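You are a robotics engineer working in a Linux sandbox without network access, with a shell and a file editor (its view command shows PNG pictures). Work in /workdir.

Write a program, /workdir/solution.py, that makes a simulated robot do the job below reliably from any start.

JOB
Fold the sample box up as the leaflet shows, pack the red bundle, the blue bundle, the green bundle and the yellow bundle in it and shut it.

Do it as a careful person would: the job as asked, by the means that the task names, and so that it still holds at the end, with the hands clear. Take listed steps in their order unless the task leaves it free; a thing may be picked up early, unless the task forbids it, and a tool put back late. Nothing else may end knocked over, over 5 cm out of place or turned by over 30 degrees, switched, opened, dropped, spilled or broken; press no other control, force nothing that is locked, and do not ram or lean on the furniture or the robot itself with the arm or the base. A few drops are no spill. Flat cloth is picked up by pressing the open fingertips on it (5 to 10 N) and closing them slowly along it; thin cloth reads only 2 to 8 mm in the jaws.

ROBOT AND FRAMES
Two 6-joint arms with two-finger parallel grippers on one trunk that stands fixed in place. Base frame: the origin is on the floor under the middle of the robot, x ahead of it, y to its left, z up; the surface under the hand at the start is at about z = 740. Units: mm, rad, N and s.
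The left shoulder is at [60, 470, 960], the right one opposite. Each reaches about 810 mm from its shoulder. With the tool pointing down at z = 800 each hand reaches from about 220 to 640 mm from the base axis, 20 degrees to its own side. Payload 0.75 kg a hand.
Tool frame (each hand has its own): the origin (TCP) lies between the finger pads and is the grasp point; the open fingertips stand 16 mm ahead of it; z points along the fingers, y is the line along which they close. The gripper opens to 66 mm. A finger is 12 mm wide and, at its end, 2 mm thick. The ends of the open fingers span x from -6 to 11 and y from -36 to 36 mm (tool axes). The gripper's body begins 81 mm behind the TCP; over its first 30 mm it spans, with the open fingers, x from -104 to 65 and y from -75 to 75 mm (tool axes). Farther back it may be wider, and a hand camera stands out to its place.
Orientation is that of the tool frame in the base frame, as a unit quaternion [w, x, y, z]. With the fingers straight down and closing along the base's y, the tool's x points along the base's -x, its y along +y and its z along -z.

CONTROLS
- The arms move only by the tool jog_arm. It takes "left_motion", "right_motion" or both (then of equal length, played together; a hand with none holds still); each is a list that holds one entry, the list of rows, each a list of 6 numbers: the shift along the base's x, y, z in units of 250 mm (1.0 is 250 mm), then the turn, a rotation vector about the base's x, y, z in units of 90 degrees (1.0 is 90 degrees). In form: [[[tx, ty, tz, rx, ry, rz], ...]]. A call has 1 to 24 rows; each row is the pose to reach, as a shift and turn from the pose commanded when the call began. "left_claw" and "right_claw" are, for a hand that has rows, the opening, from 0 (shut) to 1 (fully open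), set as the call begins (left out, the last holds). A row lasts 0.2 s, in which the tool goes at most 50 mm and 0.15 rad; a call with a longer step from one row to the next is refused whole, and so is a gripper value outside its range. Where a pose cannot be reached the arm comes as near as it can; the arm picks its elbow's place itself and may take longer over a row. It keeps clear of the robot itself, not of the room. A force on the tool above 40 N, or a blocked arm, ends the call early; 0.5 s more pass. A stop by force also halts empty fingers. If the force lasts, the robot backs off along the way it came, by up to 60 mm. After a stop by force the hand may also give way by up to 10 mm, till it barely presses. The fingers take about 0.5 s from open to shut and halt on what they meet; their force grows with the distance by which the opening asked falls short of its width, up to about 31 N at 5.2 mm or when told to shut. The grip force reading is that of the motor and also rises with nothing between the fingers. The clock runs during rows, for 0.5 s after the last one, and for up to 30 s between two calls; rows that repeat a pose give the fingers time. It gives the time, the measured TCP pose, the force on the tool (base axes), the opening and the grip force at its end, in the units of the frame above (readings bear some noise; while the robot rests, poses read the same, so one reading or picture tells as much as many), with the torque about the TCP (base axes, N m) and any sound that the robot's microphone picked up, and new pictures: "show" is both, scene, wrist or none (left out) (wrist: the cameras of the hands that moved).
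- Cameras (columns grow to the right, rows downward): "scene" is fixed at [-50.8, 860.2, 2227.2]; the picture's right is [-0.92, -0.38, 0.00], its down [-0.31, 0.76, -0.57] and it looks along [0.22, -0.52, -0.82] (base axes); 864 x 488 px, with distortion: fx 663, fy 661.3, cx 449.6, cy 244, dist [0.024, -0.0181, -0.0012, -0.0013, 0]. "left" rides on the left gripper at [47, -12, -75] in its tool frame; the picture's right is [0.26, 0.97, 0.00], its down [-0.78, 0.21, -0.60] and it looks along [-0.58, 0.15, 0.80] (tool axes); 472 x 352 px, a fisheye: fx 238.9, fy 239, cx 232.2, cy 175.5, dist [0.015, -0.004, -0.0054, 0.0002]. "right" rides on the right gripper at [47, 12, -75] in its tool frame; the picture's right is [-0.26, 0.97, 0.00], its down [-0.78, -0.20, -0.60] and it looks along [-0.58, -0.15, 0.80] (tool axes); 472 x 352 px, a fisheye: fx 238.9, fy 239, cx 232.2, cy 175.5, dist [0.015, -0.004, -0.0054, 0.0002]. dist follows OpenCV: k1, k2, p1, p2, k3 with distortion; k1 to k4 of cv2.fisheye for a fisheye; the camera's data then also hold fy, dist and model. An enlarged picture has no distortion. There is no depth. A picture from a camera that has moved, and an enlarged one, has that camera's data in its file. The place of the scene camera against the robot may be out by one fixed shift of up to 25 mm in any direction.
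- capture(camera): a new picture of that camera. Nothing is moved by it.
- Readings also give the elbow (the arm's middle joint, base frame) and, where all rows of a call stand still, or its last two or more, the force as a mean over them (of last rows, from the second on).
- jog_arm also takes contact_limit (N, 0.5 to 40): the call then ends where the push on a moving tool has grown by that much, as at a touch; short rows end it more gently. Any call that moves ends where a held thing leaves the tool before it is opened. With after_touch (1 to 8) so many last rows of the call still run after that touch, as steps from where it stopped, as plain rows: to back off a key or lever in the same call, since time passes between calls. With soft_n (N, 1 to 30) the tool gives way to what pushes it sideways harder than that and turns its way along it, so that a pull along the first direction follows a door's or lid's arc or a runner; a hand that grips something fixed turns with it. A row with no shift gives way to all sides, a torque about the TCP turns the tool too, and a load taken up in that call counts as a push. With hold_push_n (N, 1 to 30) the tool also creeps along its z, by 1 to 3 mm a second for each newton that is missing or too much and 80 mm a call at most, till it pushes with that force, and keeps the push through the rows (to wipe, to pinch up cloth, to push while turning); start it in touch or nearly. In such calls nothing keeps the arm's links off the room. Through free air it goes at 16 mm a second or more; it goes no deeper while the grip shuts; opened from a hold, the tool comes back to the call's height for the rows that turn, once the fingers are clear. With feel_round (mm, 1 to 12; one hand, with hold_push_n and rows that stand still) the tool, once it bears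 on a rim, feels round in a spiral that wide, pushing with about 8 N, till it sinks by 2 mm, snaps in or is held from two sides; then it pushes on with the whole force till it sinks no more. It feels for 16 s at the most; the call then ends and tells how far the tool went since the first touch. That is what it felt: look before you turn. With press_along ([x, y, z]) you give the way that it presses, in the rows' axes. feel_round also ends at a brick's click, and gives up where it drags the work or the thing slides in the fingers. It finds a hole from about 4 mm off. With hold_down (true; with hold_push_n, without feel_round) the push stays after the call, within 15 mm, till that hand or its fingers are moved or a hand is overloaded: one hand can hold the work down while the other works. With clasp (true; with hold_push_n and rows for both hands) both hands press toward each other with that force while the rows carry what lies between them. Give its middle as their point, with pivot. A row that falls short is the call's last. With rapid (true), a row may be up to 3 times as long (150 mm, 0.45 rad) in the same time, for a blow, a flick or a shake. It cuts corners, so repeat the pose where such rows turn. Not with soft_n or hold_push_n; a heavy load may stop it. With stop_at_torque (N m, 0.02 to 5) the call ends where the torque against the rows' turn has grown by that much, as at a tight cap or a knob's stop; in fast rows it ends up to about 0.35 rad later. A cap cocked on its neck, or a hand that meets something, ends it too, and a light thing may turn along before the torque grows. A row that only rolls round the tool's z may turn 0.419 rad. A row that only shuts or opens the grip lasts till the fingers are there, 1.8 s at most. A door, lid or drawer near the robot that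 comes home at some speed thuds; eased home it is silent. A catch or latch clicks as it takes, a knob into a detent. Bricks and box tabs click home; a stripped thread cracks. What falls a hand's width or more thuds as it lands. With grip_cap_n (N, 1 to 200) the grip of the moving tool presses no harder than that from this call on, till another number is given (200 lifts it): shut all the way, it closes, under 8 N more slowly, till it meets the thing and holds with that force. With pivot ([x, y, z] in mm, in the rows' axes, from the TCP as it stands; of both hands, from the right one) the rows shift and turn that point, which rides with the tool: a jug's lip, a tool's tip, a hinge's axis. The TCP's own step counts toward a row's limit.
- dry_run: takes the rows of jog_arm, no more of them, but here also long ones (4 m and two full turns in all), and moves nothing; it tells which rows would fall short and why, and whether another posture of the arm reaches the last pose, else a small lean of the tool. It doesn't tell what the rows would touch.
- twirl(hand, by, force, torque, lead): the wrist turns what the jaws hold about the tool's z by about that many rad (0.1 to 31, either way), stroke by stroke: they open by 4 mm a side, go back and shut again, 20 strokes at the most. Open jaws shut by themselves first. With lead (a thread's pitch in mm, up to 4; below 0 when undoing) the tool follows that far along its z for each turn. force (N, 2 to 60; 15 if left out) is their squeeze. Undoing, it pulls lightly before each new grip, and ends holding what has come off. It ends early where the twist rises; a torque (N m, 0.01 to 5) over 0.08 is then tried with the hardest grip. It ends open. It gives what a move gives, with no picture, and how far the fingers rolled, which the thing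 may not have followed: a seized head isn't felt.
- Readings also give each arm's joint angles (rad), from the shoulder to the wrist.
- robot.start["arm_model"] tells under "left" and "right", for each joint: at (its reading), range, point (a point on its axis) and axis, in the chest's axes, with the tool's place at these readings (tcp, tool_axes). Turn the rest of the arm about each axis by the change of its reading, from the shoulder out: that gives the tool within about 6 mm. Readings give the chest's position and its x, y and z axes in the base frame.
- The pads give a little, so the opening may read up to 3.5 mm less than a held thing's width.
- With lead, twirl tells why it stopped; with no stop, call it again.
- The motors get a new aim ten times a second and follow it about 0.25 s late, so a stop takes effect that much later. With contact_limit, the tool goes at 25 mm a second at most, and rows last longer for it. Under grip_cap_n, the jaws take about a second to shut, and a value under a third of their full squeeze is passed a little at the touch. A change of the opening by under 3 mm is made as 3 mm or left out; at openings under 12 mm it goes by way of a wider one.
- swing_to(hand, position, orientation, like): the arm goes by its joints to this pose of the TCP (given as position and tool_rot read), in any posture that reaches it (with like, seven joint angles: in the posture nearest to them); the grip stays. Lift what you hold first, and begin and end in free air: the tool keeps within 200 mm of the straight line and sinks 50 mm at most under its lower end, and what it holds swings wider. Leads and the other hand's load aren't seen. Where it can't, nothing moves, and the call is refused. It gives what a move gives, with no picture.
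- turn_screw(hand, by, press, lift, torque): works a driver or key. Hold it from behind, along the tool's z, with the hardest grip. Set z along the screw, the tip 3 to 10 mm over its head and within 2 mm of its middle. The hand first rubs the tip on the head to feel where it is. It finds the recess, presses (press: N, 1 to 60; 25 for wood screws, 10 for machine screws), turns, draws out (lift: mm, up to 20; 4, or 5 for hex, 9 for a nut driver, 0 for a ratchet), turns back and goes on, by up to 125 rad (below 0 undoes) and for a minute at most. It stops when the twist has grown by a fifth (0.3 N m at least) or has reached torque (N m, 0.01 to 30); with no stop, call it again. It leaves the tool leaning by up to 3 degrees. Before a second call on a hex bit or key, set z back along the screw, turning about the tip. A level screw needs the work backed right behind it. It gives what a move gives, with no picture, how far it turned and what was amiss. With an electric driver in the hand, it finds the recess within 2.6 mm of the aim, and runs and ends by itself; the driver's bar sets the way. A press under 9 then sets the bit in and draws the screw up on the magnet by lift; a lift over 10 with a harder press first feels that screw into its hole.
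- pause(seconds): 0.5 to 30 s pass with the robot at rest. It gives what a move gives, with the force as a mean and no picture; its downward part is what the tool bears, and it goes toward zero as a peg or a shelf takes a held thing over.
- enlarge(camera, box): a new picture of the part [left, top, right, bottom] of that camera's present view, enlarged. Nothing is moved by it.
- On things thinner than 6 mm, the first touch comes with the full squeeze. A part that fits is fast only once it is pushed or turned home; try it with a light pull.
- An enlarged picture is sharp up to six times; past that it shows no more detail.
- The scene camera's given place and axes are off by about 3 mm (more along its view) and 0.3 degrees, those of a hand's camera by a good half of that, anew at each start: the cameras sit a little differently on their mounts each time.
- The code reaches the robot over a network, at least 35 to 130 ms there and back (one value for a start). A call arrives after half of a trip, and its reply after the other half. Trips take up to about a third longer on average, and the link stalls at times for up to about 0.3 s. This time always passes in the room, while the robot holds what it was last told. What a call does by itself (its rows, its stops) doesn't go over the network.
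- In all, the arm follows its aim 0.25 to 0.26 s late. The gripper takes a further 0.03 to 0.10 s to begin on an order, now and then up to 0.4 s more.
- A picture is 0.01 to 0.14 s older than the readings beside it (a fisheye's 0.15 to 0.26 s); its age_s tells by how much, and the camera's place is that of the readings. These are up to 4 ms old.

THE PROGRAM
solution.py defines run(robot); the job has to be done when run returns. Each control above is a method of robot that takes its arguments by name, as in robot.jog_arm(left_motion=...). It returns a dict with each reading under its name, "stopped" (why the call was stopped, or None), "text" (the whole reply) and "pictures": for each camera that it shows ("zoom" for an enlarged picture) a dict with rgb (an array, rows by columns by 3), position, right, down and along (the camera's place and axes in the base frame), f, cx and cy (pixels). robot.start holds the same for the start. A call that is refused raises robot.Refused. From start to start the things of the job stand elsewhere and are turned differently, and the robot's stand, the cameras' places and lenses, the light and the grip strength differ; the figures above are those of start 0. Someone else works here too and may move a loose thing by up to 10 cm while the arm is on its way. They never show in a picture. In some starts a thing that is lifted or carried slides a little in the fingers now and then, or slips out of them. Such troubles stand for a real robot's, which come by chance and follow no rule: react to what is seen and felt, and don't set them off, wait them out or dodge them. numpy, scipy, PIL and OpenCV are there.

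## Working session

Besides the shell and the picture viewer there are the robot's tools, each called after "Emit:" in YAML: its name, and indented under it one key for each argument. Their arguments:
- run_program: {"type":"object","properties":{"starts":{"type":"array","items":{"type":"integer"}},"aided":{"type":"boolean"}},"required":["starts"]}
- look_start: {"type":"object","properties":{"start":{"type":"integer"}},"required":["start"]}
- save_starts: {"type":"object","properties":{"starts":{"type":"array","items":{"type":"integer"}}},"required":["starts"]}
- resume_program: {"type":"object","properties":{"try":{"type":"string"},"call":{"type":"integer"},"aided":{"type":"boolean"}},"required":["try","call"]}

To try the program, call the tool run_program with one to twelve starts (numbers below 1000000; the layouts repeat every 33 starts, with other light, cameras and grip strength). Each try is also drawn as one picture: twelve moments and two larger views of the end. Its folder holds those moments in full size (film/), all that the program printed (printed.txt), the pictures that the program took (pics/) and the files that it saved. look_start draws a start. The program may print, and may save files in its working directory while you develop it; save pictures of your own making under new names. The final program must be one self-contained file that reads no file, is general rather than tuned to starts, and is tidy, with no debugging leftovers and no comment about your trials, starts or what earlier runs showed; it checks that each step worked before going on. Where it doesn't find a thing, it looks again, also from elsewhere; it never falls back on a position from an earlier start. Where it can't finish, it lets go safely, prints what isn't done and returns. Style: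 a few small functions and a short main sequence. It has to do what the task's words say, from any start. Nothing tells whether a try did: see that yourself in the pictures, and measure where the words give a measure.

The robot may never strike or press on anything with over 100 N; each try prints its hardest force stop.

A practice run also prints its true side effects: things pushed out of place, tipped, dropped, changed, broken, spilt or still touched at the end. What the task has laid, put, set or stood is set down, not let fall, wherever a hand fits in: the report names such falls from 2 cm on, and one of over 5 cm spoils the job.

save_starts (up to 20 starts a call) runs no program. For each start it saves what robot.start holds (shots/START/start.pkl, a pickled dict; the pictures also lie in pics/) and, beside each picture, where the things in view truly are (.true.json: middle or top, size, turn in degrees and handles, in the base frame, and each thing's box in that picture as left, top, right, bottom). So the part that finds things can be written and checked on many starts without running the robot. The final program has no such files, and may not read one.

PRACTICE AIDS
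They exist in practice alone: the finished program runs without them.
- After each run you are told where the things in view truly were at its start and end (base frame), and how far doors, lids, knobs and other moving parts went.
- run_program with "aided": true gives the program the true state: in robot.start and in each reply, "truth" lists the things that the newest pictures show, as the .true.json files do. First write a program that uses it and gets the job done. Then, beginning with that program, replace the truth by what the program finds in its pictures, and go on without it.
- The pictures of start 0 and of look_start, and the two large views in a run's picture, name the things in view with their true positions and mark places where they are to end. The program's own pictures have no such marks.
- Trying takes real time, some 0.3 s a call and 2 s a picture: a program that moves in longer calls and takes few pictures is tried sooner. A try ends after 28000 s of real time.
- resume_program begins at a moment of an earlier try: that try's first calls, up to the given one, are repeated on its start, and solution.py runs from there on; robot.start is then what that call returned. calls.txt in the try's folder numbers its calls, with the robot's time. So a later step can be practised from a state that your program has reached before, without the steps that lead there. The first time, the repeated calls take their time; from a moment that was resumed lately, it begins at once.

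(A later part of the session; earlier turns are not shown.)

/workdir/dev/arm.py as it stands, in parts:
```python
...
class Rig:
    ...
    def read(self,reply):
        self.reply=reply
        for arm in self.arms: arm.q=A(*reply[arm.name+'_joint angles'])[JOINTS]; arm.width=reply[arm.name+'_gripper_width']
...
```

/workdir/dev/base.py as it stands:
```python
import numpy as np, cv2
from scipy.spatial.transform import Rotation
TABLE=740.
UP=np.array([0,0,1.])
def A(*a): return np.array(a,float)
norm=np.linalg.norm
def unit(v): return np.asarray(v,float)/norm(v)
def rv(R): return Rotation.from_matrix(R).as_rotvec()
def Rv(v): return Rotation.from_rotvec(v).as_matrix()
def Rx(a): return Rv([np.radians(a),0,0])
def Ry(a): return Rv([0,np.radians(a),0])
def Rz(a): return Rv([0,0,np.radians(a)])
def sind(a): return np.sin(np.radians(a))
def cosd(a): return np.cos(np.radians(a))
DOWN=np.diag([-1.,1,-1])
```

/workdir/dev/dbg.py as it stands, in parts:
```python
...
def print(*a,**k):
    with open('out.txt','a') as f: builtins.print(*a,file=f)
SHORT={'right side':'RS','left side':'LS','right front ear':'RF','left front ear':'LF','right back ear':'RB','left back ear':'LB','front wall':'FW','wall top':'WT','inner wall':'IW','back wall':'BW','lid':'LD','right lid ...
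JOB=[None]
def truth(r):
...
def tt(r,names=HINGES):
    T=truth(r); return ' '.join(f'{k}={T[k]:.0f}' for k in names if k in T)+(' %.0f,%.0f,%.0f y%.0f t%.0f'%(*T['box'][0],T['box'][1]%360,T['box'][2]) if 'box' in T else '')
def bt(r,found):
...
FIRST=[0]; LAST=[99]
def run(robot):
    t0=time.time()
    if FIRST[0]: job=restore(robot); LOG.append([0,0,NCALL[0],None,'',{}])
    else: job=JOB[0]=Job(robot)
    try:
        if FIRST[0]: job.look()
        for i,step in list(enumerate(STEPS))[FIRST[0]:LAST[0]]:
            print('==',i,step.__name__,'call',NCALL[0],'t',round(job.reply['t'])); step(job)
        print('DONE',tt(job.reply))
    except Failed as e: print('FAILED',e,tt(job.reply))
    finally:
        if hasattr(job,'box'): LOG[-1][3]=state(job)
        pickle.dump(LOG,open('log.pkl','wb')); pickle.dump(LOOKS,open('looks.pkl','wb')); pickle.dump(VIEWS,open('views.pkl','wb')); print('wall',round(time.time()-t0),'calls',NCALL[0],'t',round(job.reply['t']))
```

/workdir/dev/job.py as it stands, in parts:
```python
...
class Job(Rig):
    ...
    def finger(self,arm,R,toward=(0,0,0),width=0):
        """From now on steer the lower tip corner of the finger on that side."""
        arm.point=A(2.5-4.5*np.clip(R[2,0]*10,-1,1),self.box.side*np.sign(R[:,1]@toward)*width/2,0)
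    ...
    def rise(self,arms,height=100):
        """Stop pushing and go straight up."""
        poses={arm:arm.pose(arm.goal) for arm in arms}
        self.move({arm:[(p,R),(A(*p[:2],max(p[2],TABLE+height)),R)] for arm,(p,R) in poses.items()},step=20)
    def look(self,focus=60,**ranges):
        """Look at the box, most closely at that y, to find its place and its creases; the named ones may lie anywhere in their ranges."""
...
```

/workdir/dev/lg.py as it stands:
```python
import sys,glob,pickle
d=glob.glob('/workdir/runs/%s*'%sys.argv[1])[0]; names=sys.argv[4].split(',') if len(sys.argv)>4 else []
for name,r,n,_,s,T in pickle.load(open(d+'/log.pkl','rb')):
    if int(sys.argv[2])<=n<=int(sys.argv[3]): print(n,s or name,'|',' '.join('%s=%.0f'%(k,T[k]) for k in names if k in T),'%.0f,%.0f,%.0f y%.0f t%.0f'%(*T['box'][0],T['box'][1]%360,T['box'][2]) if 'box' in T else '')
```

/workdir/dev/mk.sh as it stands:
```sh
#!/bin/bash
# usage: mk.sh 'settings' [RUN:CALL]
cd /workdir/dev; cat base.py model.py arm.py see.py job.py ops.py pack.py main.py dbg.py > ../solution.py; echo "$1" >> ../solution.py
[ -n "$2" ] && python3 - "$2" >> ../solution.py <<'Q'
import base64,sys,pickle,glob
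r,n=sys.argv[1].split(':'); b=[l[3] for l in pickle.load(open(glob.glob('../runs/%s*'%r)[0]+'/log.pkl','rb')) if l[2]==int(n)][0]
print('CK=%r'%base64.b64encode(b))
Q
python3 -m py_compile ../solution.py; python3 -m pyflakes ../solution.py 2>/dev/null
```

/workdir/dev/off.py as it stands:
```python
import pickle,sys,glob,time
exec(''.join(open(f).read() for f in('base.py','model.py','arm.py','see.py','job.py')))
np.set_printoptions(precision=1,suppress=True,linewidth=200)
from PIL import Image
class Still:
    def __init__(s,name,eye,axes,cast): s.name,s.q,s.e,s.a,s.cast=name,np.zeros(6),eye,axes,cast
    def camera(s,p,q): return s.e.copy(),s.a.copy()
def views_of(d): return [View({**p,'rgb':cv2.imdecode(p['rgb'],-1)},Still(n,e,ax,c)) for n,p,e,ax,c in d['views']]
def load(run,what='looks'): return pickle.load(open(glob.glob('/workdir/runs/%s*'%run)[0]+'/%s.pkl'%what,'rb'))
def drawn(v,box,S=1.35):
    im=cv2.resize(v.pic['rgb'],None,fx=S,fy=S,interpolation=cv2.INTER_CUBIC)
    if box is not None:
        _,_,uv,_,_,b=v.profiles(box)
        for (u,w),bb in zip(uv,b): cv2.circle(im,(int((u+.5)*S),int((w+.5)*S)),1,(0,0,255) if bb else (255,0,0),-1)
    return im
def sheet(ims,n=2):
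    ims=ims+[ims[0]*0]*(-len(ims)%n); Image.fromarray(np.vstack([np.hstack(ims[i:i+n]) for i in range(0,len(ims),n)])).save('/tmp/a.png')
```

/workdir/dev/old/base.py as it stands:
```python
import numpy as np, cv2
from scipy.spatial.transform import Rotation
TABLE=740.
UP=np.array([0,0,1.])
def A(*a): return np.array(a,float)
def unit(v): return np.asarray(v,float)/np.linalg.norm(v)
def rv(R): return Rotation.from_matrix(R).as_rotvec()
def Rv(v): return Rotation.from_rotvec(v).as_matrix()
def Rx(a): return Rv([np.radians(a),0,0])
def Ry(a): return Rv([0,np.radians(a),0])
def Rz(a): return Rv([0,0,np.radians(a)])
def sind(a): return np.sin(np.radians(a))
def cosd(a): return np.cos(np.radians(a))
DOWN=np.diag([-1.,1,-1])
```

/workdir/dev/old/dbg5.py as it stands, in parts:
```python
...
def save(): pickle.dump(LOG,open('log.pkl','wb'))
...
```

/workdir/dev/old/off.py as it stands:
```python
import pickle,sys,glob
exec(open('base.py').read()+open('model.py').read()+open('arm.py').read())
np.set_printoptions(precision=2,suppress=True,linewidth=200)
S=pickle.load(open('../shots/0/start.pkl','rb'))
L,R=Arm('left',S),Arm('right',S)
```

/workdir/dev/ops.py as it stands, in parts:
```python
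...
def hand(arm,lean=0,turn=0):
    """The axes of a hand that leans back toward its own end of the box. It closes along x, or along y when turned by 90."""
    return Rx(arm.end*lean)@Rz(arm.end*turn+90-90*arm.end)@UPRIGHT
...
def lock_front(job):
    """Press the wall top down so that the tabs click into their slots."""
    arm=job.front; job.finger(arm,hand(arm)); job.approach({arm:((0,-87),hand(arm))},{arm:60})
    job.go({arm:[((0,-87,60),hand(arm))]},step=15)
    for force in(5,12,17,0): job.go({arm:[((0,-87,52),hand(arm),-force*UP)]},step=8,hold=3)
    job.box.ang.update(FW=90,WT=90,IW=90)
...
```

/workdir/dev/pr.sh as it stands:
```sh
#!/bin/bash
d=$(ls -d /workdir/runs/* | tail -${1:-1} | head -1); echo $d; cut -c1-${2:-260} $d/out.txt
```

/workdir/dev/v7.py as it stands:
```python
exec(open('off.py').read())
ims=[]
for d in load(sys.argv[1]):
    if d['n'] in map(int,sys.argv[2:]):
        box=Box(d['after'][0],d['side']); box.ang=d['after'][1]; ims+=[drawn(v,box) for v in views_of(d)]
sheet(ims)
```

```bash
cd /workdir; for d in runs/060*; do echo $d; grep -v '^==\|^[0-9]' $d/out.txt | cut -c1-140 | sed 's/^ *//; s/look //'; done
```

```text
runs/060_start0
cal 14 115 3.8 [396.6 -11.4] 181.3 [ -6   0   5  -4 -12 -31   0  -3   0  -3   1   3] [   0    5   -9  -12   -3 -122    0    3   -1   -1    1
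seen  r 326,314,112(2,2,0) b 406,289,100(2,3,1) g 436,-565,29(1,-1,-4) y 316,-464,94(4,1,-1)
seen  b 406,288,99(2,2,0)
grip 44.0
held [-1.   0.8 -0. ] 44.0
seen  b 468,317,0(0,2,0)
25 397,-11,181.3 d(3.6,0.7,0.3)
28 397,-11,181.2 d(3.7,0.7,0.2)
36 378,45,181.1 d(3.1,1.6,0.1)
52 378,43,181.7 d(3.8,1.5,-0.3) LS=18/18 LW=13/12
60 403,51,181.0 d(4.4,1.6,-0.0)
76 406,52,181.8 d(2.9,1.3,-0.2) RS=20/19 RW=16/17
92 407,51,181.8 d(3.5,1.2,-0.2) IW=3/5 FL=19/20
108 406,50,181.4 d(3.3,1.2,-0.6) IW=21/21 FL=19/20
fold LS 18 161 440 12 LS=160 402,50,741 y182 t0
131 406,51,181.5 d(2.9,1.0,-0.5) LS=93/94 LF=-40/-41 LB=-40/-41
fold RS 21 154 352 12 RS=154 405,50,741 y181 t0
154 408,51,181.2 d(3.2,1.3,0.2) RS=89/90 RF=-25/-26 RB=-25/-26
172 409,54,181.7 d(3.5,2.0,-0.3) LF=86/84
190 409,55,181.6 d(3.2,1.9,-0.4) RF=84/86
208 409,52,180.9 d(3.1,1.8,-0.1) LB=84/86
226 411,50,180.8 d(3.6,2.3,-0.2) RB=88/89
239 411,52,180.8 d(3.8,4.5,-0.2) FW=49/46 IW=21/22 RB=89/82
pinch 23.8 FW=88 WT=86 IW=73 406,51,741 y182 t0
pinch 24.2 FW=89 WT=89 IW=73 406,51,741 y182 t0
pinch 8.4 FW=90 WT=70 IW=110 406,51,741 y182 t0
262 410,54,181.7 d(3.6,2.8,-0.3) FW=91/90 WT=85/70 IW=95/108
271 410,54,181.7 d(3.7,3.2,-0.3) WT=90/70 IW=90/108
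280 410,54,181.7 d(3.7,3.1,-0.3) WT=90/70 IW=90/107
289 410,54,181.7 d(3.6,3.3,-0.3) WT=90/70 IW=90/106
FAILED locking the front wall FW=90 WT=70 IW=106 BW=-0 LD=0 RF=90 RB=82 LS=90 LF=90 LB=86 406,51,742 y182 t0
wall 508 calls 289 t 618
runs/060_start23
cal 14 87 2.3 [406.   53.8] 157.7 [ 30  -1   0 -72 -57  27  -3   0  -1   0   0   0] [-27  -4  10  47  14  -7   3   0   1   2   0  -5]
seen  b 568,289,94(8,-1,-0) g 338,-422,167(-4,-3,-0) y 469,-481,176(-3,-2,-2) r 672,178,137(-18,30,22)
16 405,54,157.8 d(3.4,-0.9,-1.2)
24 395,54,170.7 d(3.9,-0.6,-1.3)
32 391,54,175.1 d(3.2,-0.4,-0.9)
40 390,53,176.2 d(3.3,-0.8,-0.8)
48 388,52,176.9 d(3.6,-1.0,-1.1)
56 387,52,177.3 d(2.9,-1.0,-0.7)
FAILED moving the box to the far side station FW=0 WT=-0 IW=-0 BW=-0 LD=0 FL=0 RS=0 RF=0 LB=0 LW=0 384,53,742 y178 t0
wall 91 calls 56 t 118
runs/060_start28
cal 14 101 3.0 [412.  -69.3] 30.5 [ 27   3  -4 -87 -18 -15  -1  -2  -2  -2   1  -1] [ 12   5  -7 -40   7  12   1   2  -2   1   0  -3]
seen  b 426,494,50(-1,-3,-2) g 387,-342,92(-5,3,-17) r 632,296,131(-1,5,3) y 616,-361,10(-4,-0,-1)
16 412,-69,30.4 d(3.1,1.7,-0.6)
24 397,-55,14.4 d(2.5,2.3,-0.6)
32 387,-54,5.7 d(2.0,2.1,-0.3)
40 382,-51,2.0 d(2.7,1.8,-0.0)
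56 379,-50,0.9 d(3.4,2.3,-0.1) LS=17/16 LW=13/12
64 405,-53,0.6 d(3.0,1.4,-0.4)
80 410,-51,1.6 d(2.8,2.3,-0.4) RS=18/16 RW=20/19
96 410,-50,1.6 d(3.0,1.6,-0.4) IW=15/17 FL=19/19
fold LS 16 153 440 13 LS=159 407,-54,741 y2 t0
120 410,-52,1.6 d(2.7,0.8,-0.4) LS=92/93 LF=-37/-38 LB=-36/-38
fold RS 17 154 359 13 RS=154 409,-53,741 y2 t0
144 412,-52,1.9 d(2.7,1.1,-0.1) RS=120/90 RF=2/-28 RB=1/-28
152 402,-50,0.9 d(2.3,2.1,-0.1)
170 403,-52,0.6 d(2.9,0.8,-0.4) LF=86/85
188 405,-54,0.6 d(2.8,0.8,-0.4) RF=83/86
206 405,-52,0.9 d(2.2,0.8,-0.1) LB=79/85
224 405,-52,0.8 d(3.2,0.5,-0.2) RB=85/88
237 405,-52,0.6 d(3.4,0.7,-0.4) FW=47/46 IW=19/18 RB=88/75
pinch 24.8 FW=88 WT=88 IW=68 402,-54,741 y0 t0
pinch 25.1 FW=89 WT=93 IW=68 402,-54,741 y0 t0
pinch 8.6 FW=90 WT=71 IW=109 402,-54,741 y0 t0
260 405,-53,359.9 d(2.7,0.7,-0.1) FW=88/90 WT=85/70 IW=95/108
269 405,-54,359.8 d(2.5,-0.0,-0.2) WT=90/70 IW=90/108
278 405,-54,359.8 d(2.6,0.1,-0.2) WT=90/70 IW=90/107
287 405,-54,359.8 d(2.6,0.4,-0.2) WT=90/70 IW=90/107
FAILED locking the front wall FW=90 WT=70 IW=107 BW=0 LD=-0 RS=90 RB=71 RW=19 LF=90 LB=84 402,-54,741 y0 t0
wall 489 calls 287 t 582
```

```bash
cd /workdir/dev; python3 lg.py 060_start0 254 268 FW,WT,IW | cut -c1-110; python3 lg.py 060_start28 262 266 FW,WT,IW | cut -c1-110; python3 lg.py 060_start23 18 30 | cut -c1-150; ls ../runs/060_start0/pics | tail -4
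```

```text
254 l -23.0,-79.5,14.8 e 2.0,1.5,1.0 F -6,7,4 w18   | FW=89 WT=82 IW=85 406,51,741 y182 t0
255 l -23.9,-81.4,14.6 e 1.1,0.6,-0.4 F 9,-9,4 w24   | FW=88 WT=86 IW=73 406,51,741 y182 t0
256 l -24.5,-81.5,1.5 e 0.5,0.5,-6.5 F -0,-0,10 w24   | FW=89 WT=89 IW=73 406,51,741 y182 t0
257 l -24.7,-88.1,2.6 e 0.3,-2.1,-5.4 F -9,10,-4 w8   | FW=90 WT=70 IW=110 406,51,741 y182 t0
258 l -24.1,-88.6,6.6 e 0.9,-1.6,-3.4 F -10,9,-5 w25   | FW=90 WT=70 IW=108 406,51,741 y182 t0
259 l -25.8,-87.1,107.3 e -0.8,-0.1,-2.7 F 0,0,-5 w25   | FW=90 WT=70 IW=108 406,51,741 y182 t0
260 l -28.6,-86.8,107.8 e -1.1,0.2,-2.2 F 0,2,-5 w25  r 45.1,28.4,92.7 e 0.1,-0.9,-2.3 F -1,0,-6 w30   | FW=90
261 l -49.4,-174.2,147.9 e 2.2,0.1,-2.1 F -6,4,-3 w65  r 51.9,114.8,150.7 e -0.4,0.6,0.7 F 0,0,-5 w66   | FW=9
262 l 48.3,-173.9,150.4 e -0.1,1.8,0.4 F -9,6,-1 w65  r -48.7,117.5,149.7 e -1.0,1.8,-0.3 F 12,12,-1 w66   | F
263 l 1.5,-87.0,98.6 e 1.5,0.0,-1.4 F 7,-9,0 w60   | FW=90 WT=70 IW=108 406,51,741 y182 t0
264 l 0.5,-86.7,59.2 e 0.5,0.3,-0.8 F -2,1,4 w60   | FW=90 WT=70 IW=108 406,51,741 y182 t0
265 l 1.3,-88.0,52.8 e 1.3,-1.0,0.8 F -1,1,15 w60   | FW=90 WT=70 IW=108 406,51,741 y182 t0
266 l 1.3,-88.0,52.8 e 1.3,-1.0,0.8 F 1,1,24 w60   | FW=90 WT=70 IW=108 406,51,741 y182 t0
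267 l 1.0,-87.7,52.8 e 1.0,-0.7,0.8 F -3,3,29 w60   | FW=90 WT=70 IW=108 406,51,741 y182 t0
268 l 1.4,-88.2,52.8 e 1.4,-1.2,0.8 F 4,-5,8 w60   | FW=90 WT=70 IW=108 406,51,741 y182 t0
262 r 0.0,-87.7,58.8 e 0.0,-0.7,-1.2 F -1,1,4 w60   | FW=90 WT=70 IW=108 402,-54,741 y0 t0
263 r 2.0,-89.1,51.3 e 2.0,-2.1,-0.7 F -0,-0,16 w59   | FW=90 WT=70 IW=108 402,-54,741 y0 t0
264 r 1.3,-88.4,52.2 e 1.3,-1.4,0.2 F -3,2,23 w59   | FW=90 WT=70 IW=108 402,-54,741 y0 t0
265 r 0.6,-89.0,51.7 e 0.6,-2.0,-0.3 F -4,5,29 w60   | FW=90 WT=70 IW=108 402,-54,741 y0 t0
266 r 1.2,-89.6,51.7 e 1.2,-2.6,-0.3 F 5,-5,6 w60   | FW=90 WT=70 IW=108 402,-54,741 y0 t0
18 l 1.3,-16.1,12.4 e 1.3,-1.1,-0.6 F -3,1,3 w0  r 1.5,230.3,12.6 e 1.5,0.3,-0.4 F -0,-3,4 w0   |  402,55,741 y159 t0
19 l -0.5,-16.5,4.1 e -0.5,-1.5,1.1 F 6,-2,14 w0  r 1.2,230.1,4.0 e 1.2,0.1,1.0 F -0,6,20 w0   |  402,55,741 y159 t0
20 l 33.4,-2.4,4.8 e 1.2,-3.8,1.8 F -11,-1,5 w0  r -57.0,226.0,3.9 e 3.4,-2.2,0.9 F 11,7,15 w0   |  391,55,741 y171 t0
21 l -0.1,-18.6,4.2 e -0.1,-3.6,1.2 F -7,6,3 w0  r 2.3,226.8,3.5 e 2.3,-3.2,0.5 F 7,3,17 w0   |  391,55,741 y171 t0
22 l 0.2,-9.1,92.3 e 0.2,-0.6,-2.7 F -1,-0,-6 w0  r 1.0,224.2,93.3 e 1.0,0.7,-1.7 F 0,0,-6 w0   |  391,55,742 y172 t0
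23 l -51.2,-87.8,148.4 e -1.2,-2.8,-1.6 F -0,-1,-6 w66  r 50.1,207.4,150.3 e 0.1,2.4,0.3 F 0,1,-7 w66   |  391,55,742 y172 t0
24 l 51.4,-85.1,149.8 e 1.4,-0.1,-0.2 F -9,8,-2 w66  r -49.7,206.5,149.6 e 0.3,1.5,-0.4 F 9,8,-0 w66   |  391,55,742 y172 t0
25 l 1.3,-17.8,98.8 e 1.3,-2.8,-1.2 F 10,-6,2 w0  r -0.6,231.2,98.1 e -0.6,1.2,-1.9 F -7,-8,-3 w0   |  391,55,742 y172 t0
26 l 2.4,-16.8,12.6 e 2.4,-1.8,-0.4 F -1,2,3 w0  r 2.7,233.6,10.1 e 2.7,3.6,-2.9 F -1,-0,4 w0   |  391,55,742 y172 t0
27 l 0.8,-17.7,4.5 e 0.8,-2.7,1.5 F 8,-6,15 w0  r 2.6,232.2,4.1 e 2.6,2.2,1.1 F 4,10,20 w0   |  391,56,741 y172 t0
28 l 18.3,-11.7,4.6 e -3.1,-4.4,1.6 F -11,1,5 w0  r -15.6,233.8,3.9 e 2.7,-0.6,0.9 F 12,5,15 w0   |  388,54,741 y176 t0
29 l -3.4,-18.3,4.6 e -3.4,-3.3,1.6 F -4,1,5 w0  r 1.7,228.6,4.0 e 1.7,-1.4,1.0 F 3,2,16 w0   |  388,54,741 y176 t0
30 l 0.4,-8.0,91.5 e 0.4,0.5,-3.5 F 2,-1,-6 w0  r -0.9,223.4,93.4 e -0.9,-0.1,-1.6 F 0,1,-6 w0   |  388,54,742 y176 t0
335_left.json
335_left.png
335_right.json
335_right.png
```

```bash
cd /workdir/dev; python3 v7.py 060_start0 262; python3 - <<'P'
from PIL import Image
im=Image.open('/tmp/a.png'); w,h=im.size
out=Image.new('RGB',(w,h//2+20)); out.paste(im.crop((0,0,w//2,h//2)),(0,0)); out.paste(im.crop((w//2,h//2,w,h)),(w//2,0)); out.save('/tmp/a.png')
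P
```

```text
(no output)
```

View /tmp/a.png

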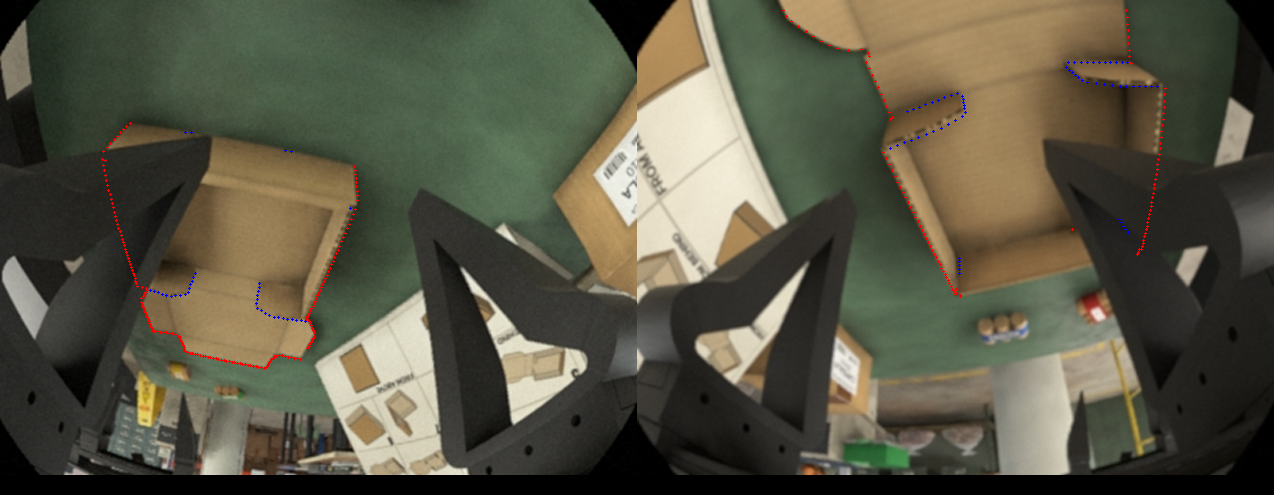

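```bash
cd /workdir/dev; python3 - <<'P'
s=open('dbg.py').read()
s=s.replace("        if FIRST[0]: job.look()\n","        if 'EXP' in globals(): return EXP(job)\n        if FIRST[0]: job.look()\n")
s=s.replace("f'{k}={T[k]:.0f}'","f'{k}={T[k]:.{DEC[0]}f}'").replace("JOB=[None]","JOB=[None]; DEC=[0]")
open('dbg.py','w').write(s)
P
cat > x1.py <<'P'
FIRST[0]=5; DEC[0]=1
def EXP(job):
    arm=job.front; R=hand(arm,0,90); job.finger(arm,R)
    def go(z,down,hold=1,**o):
        job.go({arm:[((-25,-87.5,z),R,-down*UP)]},step=4,hold=hold,**o); print(z,down,LOG[-1][4],job.reply['left_grasp_force'],tt(job.reply,['FW','WT','IW']))
    for cap in(9,14):
        go(24,0,jaws={arm:25},grip_cap_n=200); go(24,0,6,jaws={arm:0},grip_cap_n=cap)
        go(24,8); go(20,14); go(14,20); go(8,22); go(8,0); go(8,0,3,jaws={arm:25})
        if job.clicks: break
    job.rise([arm],110); lock_front(job); print(tt(job.reply,['FW','WT','IW']))
P
./mk.sh "$(cat x1.py)" 060_start0:258
```

```text
(no output)
```

Emit:
resume_program:
  try: "060_start0"
  call: 258
  aided: true

```text
start 0: the program ran to its end; ended at 589 s after 15 calls; force stops 0; side effects: postbox is still touched; postbox roll is still touched; picture: runs/061_start0/film.png
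truly, at the start (base frame, mm): sample box middle [393.0, -12.0, 741.0], turned -179.0 degrees; bundle middle [324.0, 312.0, 752.0], turned -68.0 degrees; sample box inside top [393.0, -14.0, 743.0], turned -179.0 degrees; bundle middle [404.0, 286.0, 752.0], turned 99.0 degrees; bundle middle [435.0, -564.0, 752.0], turned 33.0 degrees; bundle middle [312.0, -465.0, 752.0], turned -85.0 degrees; sample box right side middle [271.0, -15.0, 741.0], turned to 0.0 degrees (shut 90.0, open 0.0); sample box right front ear middle [269.0, 102.0, 741.0], turned to -0.0 degrees (shut 90.0, open 0.0); sample box right back ear middle [274.0, -131.0, 741.0], turned to 0.0 degrees (shut 90.0, open 0.0); sample box right lid wing middle [287.0, -246.0, 741.0], turned to 0.0 degrees (shut 90.0, open 0.0); sample box back wall middle [395.0, -129.0, 741.0], turned to -0.0 degrees (shut 90.0, open 0.0); sample box front wall middle [390.0, 104.0, 741.0], turned to -0.0 degrees (shut 90.0, open 0.0); sample box lid middle [398.0, -240.0, 741.0], turned to 0.0 degrees (shut 90.0, open 0.0); sample box wall top middle [389.0, 132.0, 741.0], turned to -0.0 degrees (shut 90.0, open 0.0); sample box inner wall middle [388.0, 159.0, 741.0], turned to 0.0 degrees (shut 90.0, open 0.0); sample box lid flap middle [401.0, -346.0, 741.0], turned to 0.0 degrees (shut 90.0, open 0.0)
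truly, at the end (base frame, mm): sample box middle [406.0, 52.0, 741.0], turned -178.0 degrees; bundle middle [324.0, 312.0, 752.0], turned -68.0 degrees; sample box inside top [406.0, 50.0, 743.0], turned -178.0 degrees; bundle middle [468.0, 315.0, 752.0], turned -180.0 degrees; bundle middle [435.0, -564.0, 752.0], turned 33.0 degrees; bundle middle [312.0, -465.0, 752.0], turned -85.0 degrees; sample box wall top middle [403.0, 140.0, 791.0], turned to 89.0 degrees (shut 90.0, open 0.0); sample box inner wall middle [403.0, 136.0, 767.0], turned to 90.2 degrees (shut 90.0, open 0.0); sample box front wall middle [403.0, 143.0, 766.0], turned to 89.7 degrees (shut 90.0, open 0.0); sample box right back ear middle [340.0, -43.0, 766.0], turned to 81.9 degrees (shut 90.0, open 0.0); sample box right side middle [310.0, 48.0, 766.0], turned to 90.0 degrees (shut 90.0, open 0.0); sample box left front ear middle [470.0, 142.0, 766.0], turned to 89.6 degrees (shut 90.0, open 0.0); sample box right front ear middle [336.0, 138.0, 766.0], turned to 89.6 degrees (shut 90.0, open 0.0); sample box back wall middle [410.0, -64.0, 741.0], turned to 0.0 degrees (shut 90.0, open 0.0); sample box left back ear middle [478.0, -36.0, 766.0], turned to 85.8 degrees (shut 90.0, open 0.0); sample box left side middle [503.0, 55.0, 766.0], turned to 90.0 degrees (shut 90.0, open 0.0)
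truly, parts that move: sample box right side turns from 90 (shut) to 0 (open) degrees: 0 at the start, 0 to 153.5 on the way, 90 at the end; sample box right front ear turns from 90 (shut) to 0 (open) degrees: -0 at the start, -54.1 to 150.8 on the way, 89.6 at the end; sample box right back ear turns from 90 (shut) to 0 (open) degrees: 0 at the start, -54.1 to 155.6 on the way, 81.9 at the end; sample box right lid wing turns from 90 (shut) to 0 (open) degrees: 0 at the start, 0 to 42.8 on the way, 17.3 at the end; sample box back wall turns from 90 (shut) to 0 (open) degrees: -0 at the start, -0 to 0.1 on the way, 0 at the end; sample box front wall turns from 90 (shut) to 0 (open) degrees: -0 at the start, -0.3 to 90.5 on the way, 89.7 at the end; sample box lid turns from 90 (shut) to 0 (open) degrees: 0 at the start, 0 to 0 on the way, 0 at the end; sample box wall top turns from 90 (shut) to 0 (open) degrees: -0 at the start, -0.8 to 96.6 on the way, 89 at the end
```

```bash
cd /workdir/dev; ./pr.sh 1 150
```

```text
/workdir/runs/061_start0
24 0 l -23.4,-89.3,19.8 e 1.6,-1.8,-4.2 F -6,6,-6 w25   0.1 FW=89.8 WT=69.7 IW=108.5 406,51,741 y182 t0
24 0 l -24.0,-88.7,21.3 e 1.0,-1.2,-2.7 F -5,5,-1 w9   10.2 FW=90.0 WT=70.4 IW=109.6 406,51,741 y182 t0
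24 8 l -23.4,-89.2,20.8 e 1.6,-1.7,-3.2 F 0,1,1 w9   10.1 FW=90.0 WT=70.5 IW=109.6 406,51,741 y182 t0
   SOUND 262 ['heard: click, click']
20 14 l -22.3,-89.2,10.4 e 2.7,-1.7,-9.6 F -3,4,15 w9   11.7 FW=89.6 WT=81.0 IW=99.5 406,52,741 y182 t0
14 20 l -20.4,-88.4,2.0 e 4.6,-0.9,-12.0 F -4,4,17 w9   10.8 FW=89.6 WT=81.1 IW=99.3 406,52,741 y182 t0
8 22 l -21.2,-88.9,1.9 e 3.8,-1.4,-6.1 F 2,-1,27 w9   11.1 FW=89.6 WT=81.1 IW=99.3 406,52,741 y182 t0
8 0 l -20.9,-88.7,1.9 e 4.1,-1.2,-6.1 F 2,-1,3 w9   11.1 FW=89.6 WT=81.1 IW=99.3 406,52,741 y182 t0
8 0 l -21.1,-89.8,2.0 e 3.9,-2.3,-6.0 F 2,-1,3 w25   0.0 FW=89.5 WT=80.7 IW=98.4 406,52,741 y182 t0
   CLOSE 269 3
   CLOSE 270 3
   CLOSE 271 3
   CLOSE 272 3
   CLOSE 273 3
FW=89.7 WT=89.0 IW=90.2 406,52,741 y182 t0
wall 29 calls 273 t 589
```

```bash
cd /workdir/dev && wc -l *.py mk.sh pr.sh && cat mk.sh pr.sh && cat base.py model.py
```

```text
  111 arm.py
   15 base.py
   93 dbg.py
   40 fake.py
   15 j1.py
   12 j2.py
   85 job.py
   24 kin.py
    4 lg.py
   68 main.py
   79 model.py
   17 off.py
  152 ops.py
   73 pack.py
  110 see.py
    8 sheet.py
   12 top.py
    8 tr.py
   11 v4.py
   17 v5.py
   15 v6.py
    6 v7.py
    8 v8.py
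   22 viz.py
   10 x1.py
    9 mk.sh
    2 pr.sh
 1026 total
#!/bin/bash
# usage: mk.sh 'settings' [RUN:CALL]
cd /workdir/dev; cat base.py model.py arm.py see.py job.py ops.py pack.py main.py dbg.py > ../solution.py; echo "$1" >> ../solution.py
[ -n "$2" ] && python3 - "$2" >> ../solution.py <<'Q'
import base64,sys,pickle,glob
r,n=sys.argv[1].split(':'); b=[l[3] for l in pickle.load(open(glob.glob('../runs/%s*'%r)[0]+'/log.pkl','rb')) if l[2]==int(n)][0]
print('CK=%r'%base64.b64encode(b))
Q
python3 -m py_compile ../solution.py; python3 -m pyflakes ../solution.py 2>/dev/null
#!/bin/bash
d=$(ls -d /workdir/runs/* | tail -${1:-1} | head -1); echo $d; cut -c1-${2:-260} $d/out.txt
import numpy as np, cv2
from scipy.spatial.transform import Rotation
TABLE=740.
UP=np.array([0,0,1.])
def A(*a): return np.array(a,float)
norm=np.linalg.norm
def unit(v): return np.asarray(v,float)/norm(v)
def rv(R): return Rotation.from_matrix(R).as_rotvec()
def Rv(v): return Rotation.from_rotvec(v).as_matrix()
def Rx(a): return Rv([np.radians(a),0,0])
def Ry(a): return Rv([0,np.radians(a),0])
def Rz(a): return Rv([0,0,np.radians(a)])
def sind(a): return np.sin(np.radians(a))
def cosd(a): return np.cos(np.radians(a))
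DOWN=np.diag([-1.,1,-1])
def mirrored(half): return half+[(-x,y) for x,y in half[::-1]]
def blank_panels():
    P={'base':(None,(0,0),(0,1),mirrored([(96.5,-91.6),(96.5,91.6)])),
       'FW':('base',(0,-91.6),(0,-1),mirrored([(98,-140.6),(98,-97),(96.5,-91.6)])),
       'WT':('FW',(0,-140.6),(0,-1),mirrored([(94,-147.5),(94,-140.6)])),
       'IW':('WT',(0,-147.5),(0,-1),mirrored([(36,-194.3),(37,-196),(70,-196),(71,-194.3),(91,-194.3),(94,-147.5)])),
       'BW':('base',(0,91.6),(0,1),mirrored([(96.5,91.6),(96.5,140.6)])),
       'LD':('BW',(0,140.6),(0,1),mirrored([(92.6,140.6),(92.6,313.6)])),
       'FL':('LD',(0,313.6),(0,1),mirrored([(87.3,313.6),(75.7,354.3)]))}
    for n,s in(('R',1),('L',-1)):
        side=lambda pts:[(s*x,y) for x,y in pts][::s]
        P[n+'S']=('base',(s*96.5,0),(s,0),side([(96.5,-88.8),(145.8,-88.8),(145.8,88.8),(96.5,88.8)]))
        P[n+'F']=(n+'S',(s*122,-88.1),(0,-1),side([(99.7,-148.3),(133.8,-148.3),(143.6,-128.5),(143.6,-88.8),(99.7,-88.8)]))
        P[n+'B']=(n+'S',(s*122,88.1),(0,1),side([(99.7,88.8),(143.6,88.8),(143.6,125),(133.8,144.7),(99.7,144.7)]))
        P[n+'W']=('LD',(s*92.1,227),(s,0),side([(92.6,147.4),(101,149),(109,154),(117,163),(124,175),(133,192),(133,291),(92.6,307.3)]))
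    return P
PANELS=blank_panels(); NAMES=list(PANELS); HINGES=NAMES[1:]
SLOTS=[[(s*x,y) for x,y in [(35,-87.4),(35,-82.8),(71.5,-82.8),(71.5,-87.4)]][::s] for s in(1,-1)]
def panel_frames(ang):
    F={'base':(np.eye(3),np.array([0,0,1.5]))}
    for n in HINGES:
        parent,pivot,out,_=PANELS[n]; R,t=F[parent]; c=np.array([*pivot,0.])
        Q=Rv(np.cross([*out,0],UP)*np.radians(ang.get(n,0)))
        F[n]=(R@Q,t+R@(c-Q@c))
    return F
def inside(poly,xy):
    a=np.array(poly,float); b=np.roll(a,-1,0); x,y=xy[:,:1],xy[:,1:2]
    cross=((a[:,1]>y)!=(b[:,1]>y))&(x<(b[:,0]-a[:,0])*(y-a[:,1])/(b[:,1]-a[:,1]+1e-12)+a[:,0])
    return cross.sum(1)%2==1
def edge_samples(step=5):
    S=[]
    for k,n in enumerate(NAMES):
        for poly in [PANELS[n][3]]+(SLOTS if n=='base' else []):
            for a,b in zip(poly,poly[1:]+poly[:1]):
                a,b=np.array(a,float),np.array(b,float); L=np.linalg.norm(b-a)
                if L<4.7: continue
                d=(b-a)/L; m=max(1,int(L/step))
                for u in (np.arange(m)+.5)/m:
                    p=a+(b-a)*u; o=np.array([d[1],-d[0]])
                    joined=any(inside(PANELS[j][3],(p+o*0.8)[None])[0] for j in NAMES if j!=n and(PANELS[j][0]==n or PANELS[n][0]==j))
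                    if not joined: S.append((k,*p,*o))
    return np.array(S)
EDGES=edge_samples()
def carried(n): return [n]+[d for c in HINGES if PANELS[c][0]==n for d in carried(c)]
MOVES=np.array([[n in carried(h) for h in HINGES] for n in NAMES])
def outline(ang,eye):
    """visible silhouette samples: panel, point, outward normal, tangent, whether card lies behind"""
    F=panel_frames(ang); k=EDGES[:,0].astype(int)
    R=np.array([F[n][0] for n in NAMES])[k]; t=np.array([F[n][1] for n in NAMES])[k]
    P=np.einsum('nij,nj->ni',R[:,:,:2],EDGES[:,1:3])+t; O=np.einsum('nij,nj->ni',R[:,:,:2],EDGES[:,3:5]); N=R[:,:,2]
    v=eye-P; face=np.sign((v*N).sum(1)); cut=np.sign((v*O).sum(1))
    P=P-N*(1.5*face*cut)[:,None]; T=np.cross(N,O)
    v=eye-P; W=np.cross(T,v); W/=np.linalg.norm(W,axis=1)[:,None]
    W*=np.sign((W*(O*0.5-N*(0.5*face*cut)[:,None])).sum(1))[:,None]
    hidden=np.zeros(len(P),bool); backed=hidden.copy()
    for j,n in enumerate(NAMES):
        Rj,tj=F[n]; e=(eye-tj)@Rj
        for off in(0.7,2.5):
            Q=(P+W*off-tj)@Rj; s=(e[2]-1.5*np.sign(e[2]))/(e[2]-Q[:,2]+1e-9)
            hit=inside(PANELS[n][3],e[:2]+(Q[:,:2]-e[:2])*s[:,None])&(s>0)&(k!=j)
            hidden|=hit&(s<1.004); backed|=hit
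    m=~hidden
    return k[m],P[m],W[m],T[m],backed[m]
class Box:
    """Where the box stands and how far each crease is folded. side is -1 where its lid points to the robot's left: the frame is then mirrored."""
    def __init__(self,place,side=1):
        self.side=side; self.put(place); self.ang={n:0. for n in HINGES}
    def put(self,place):
        self.place=A(*place); self.o=A(place[0],place[1],TABLE); self.B=Rv(UP*place[2])*[self.side,1,1]
    def at(self,p,R,force=(0,0,0)):
        """A fingertip pose and push, from the box's frame to the base frame."""
        return self.world(A(*p)),self.B@R*[1,self.side,1],self.B@A(*force)
    def world(self,p): return self.o+p@self.B.T
    def local(self,p): return (p-self.o)@self.B
    def rim(self):
        """Points along the card's edges, in the base frame."""
        frames=panel_frames(self.ang)
        return self.world(np.vstack([EDGES[EDGES[:,0]==k,1:3]@frames[n][0][:,:2].T+frames[n][1] for k,n in enumerate(NAMES)]))
    def height(self): return self.rim()[:,2].max()-TABLE
```

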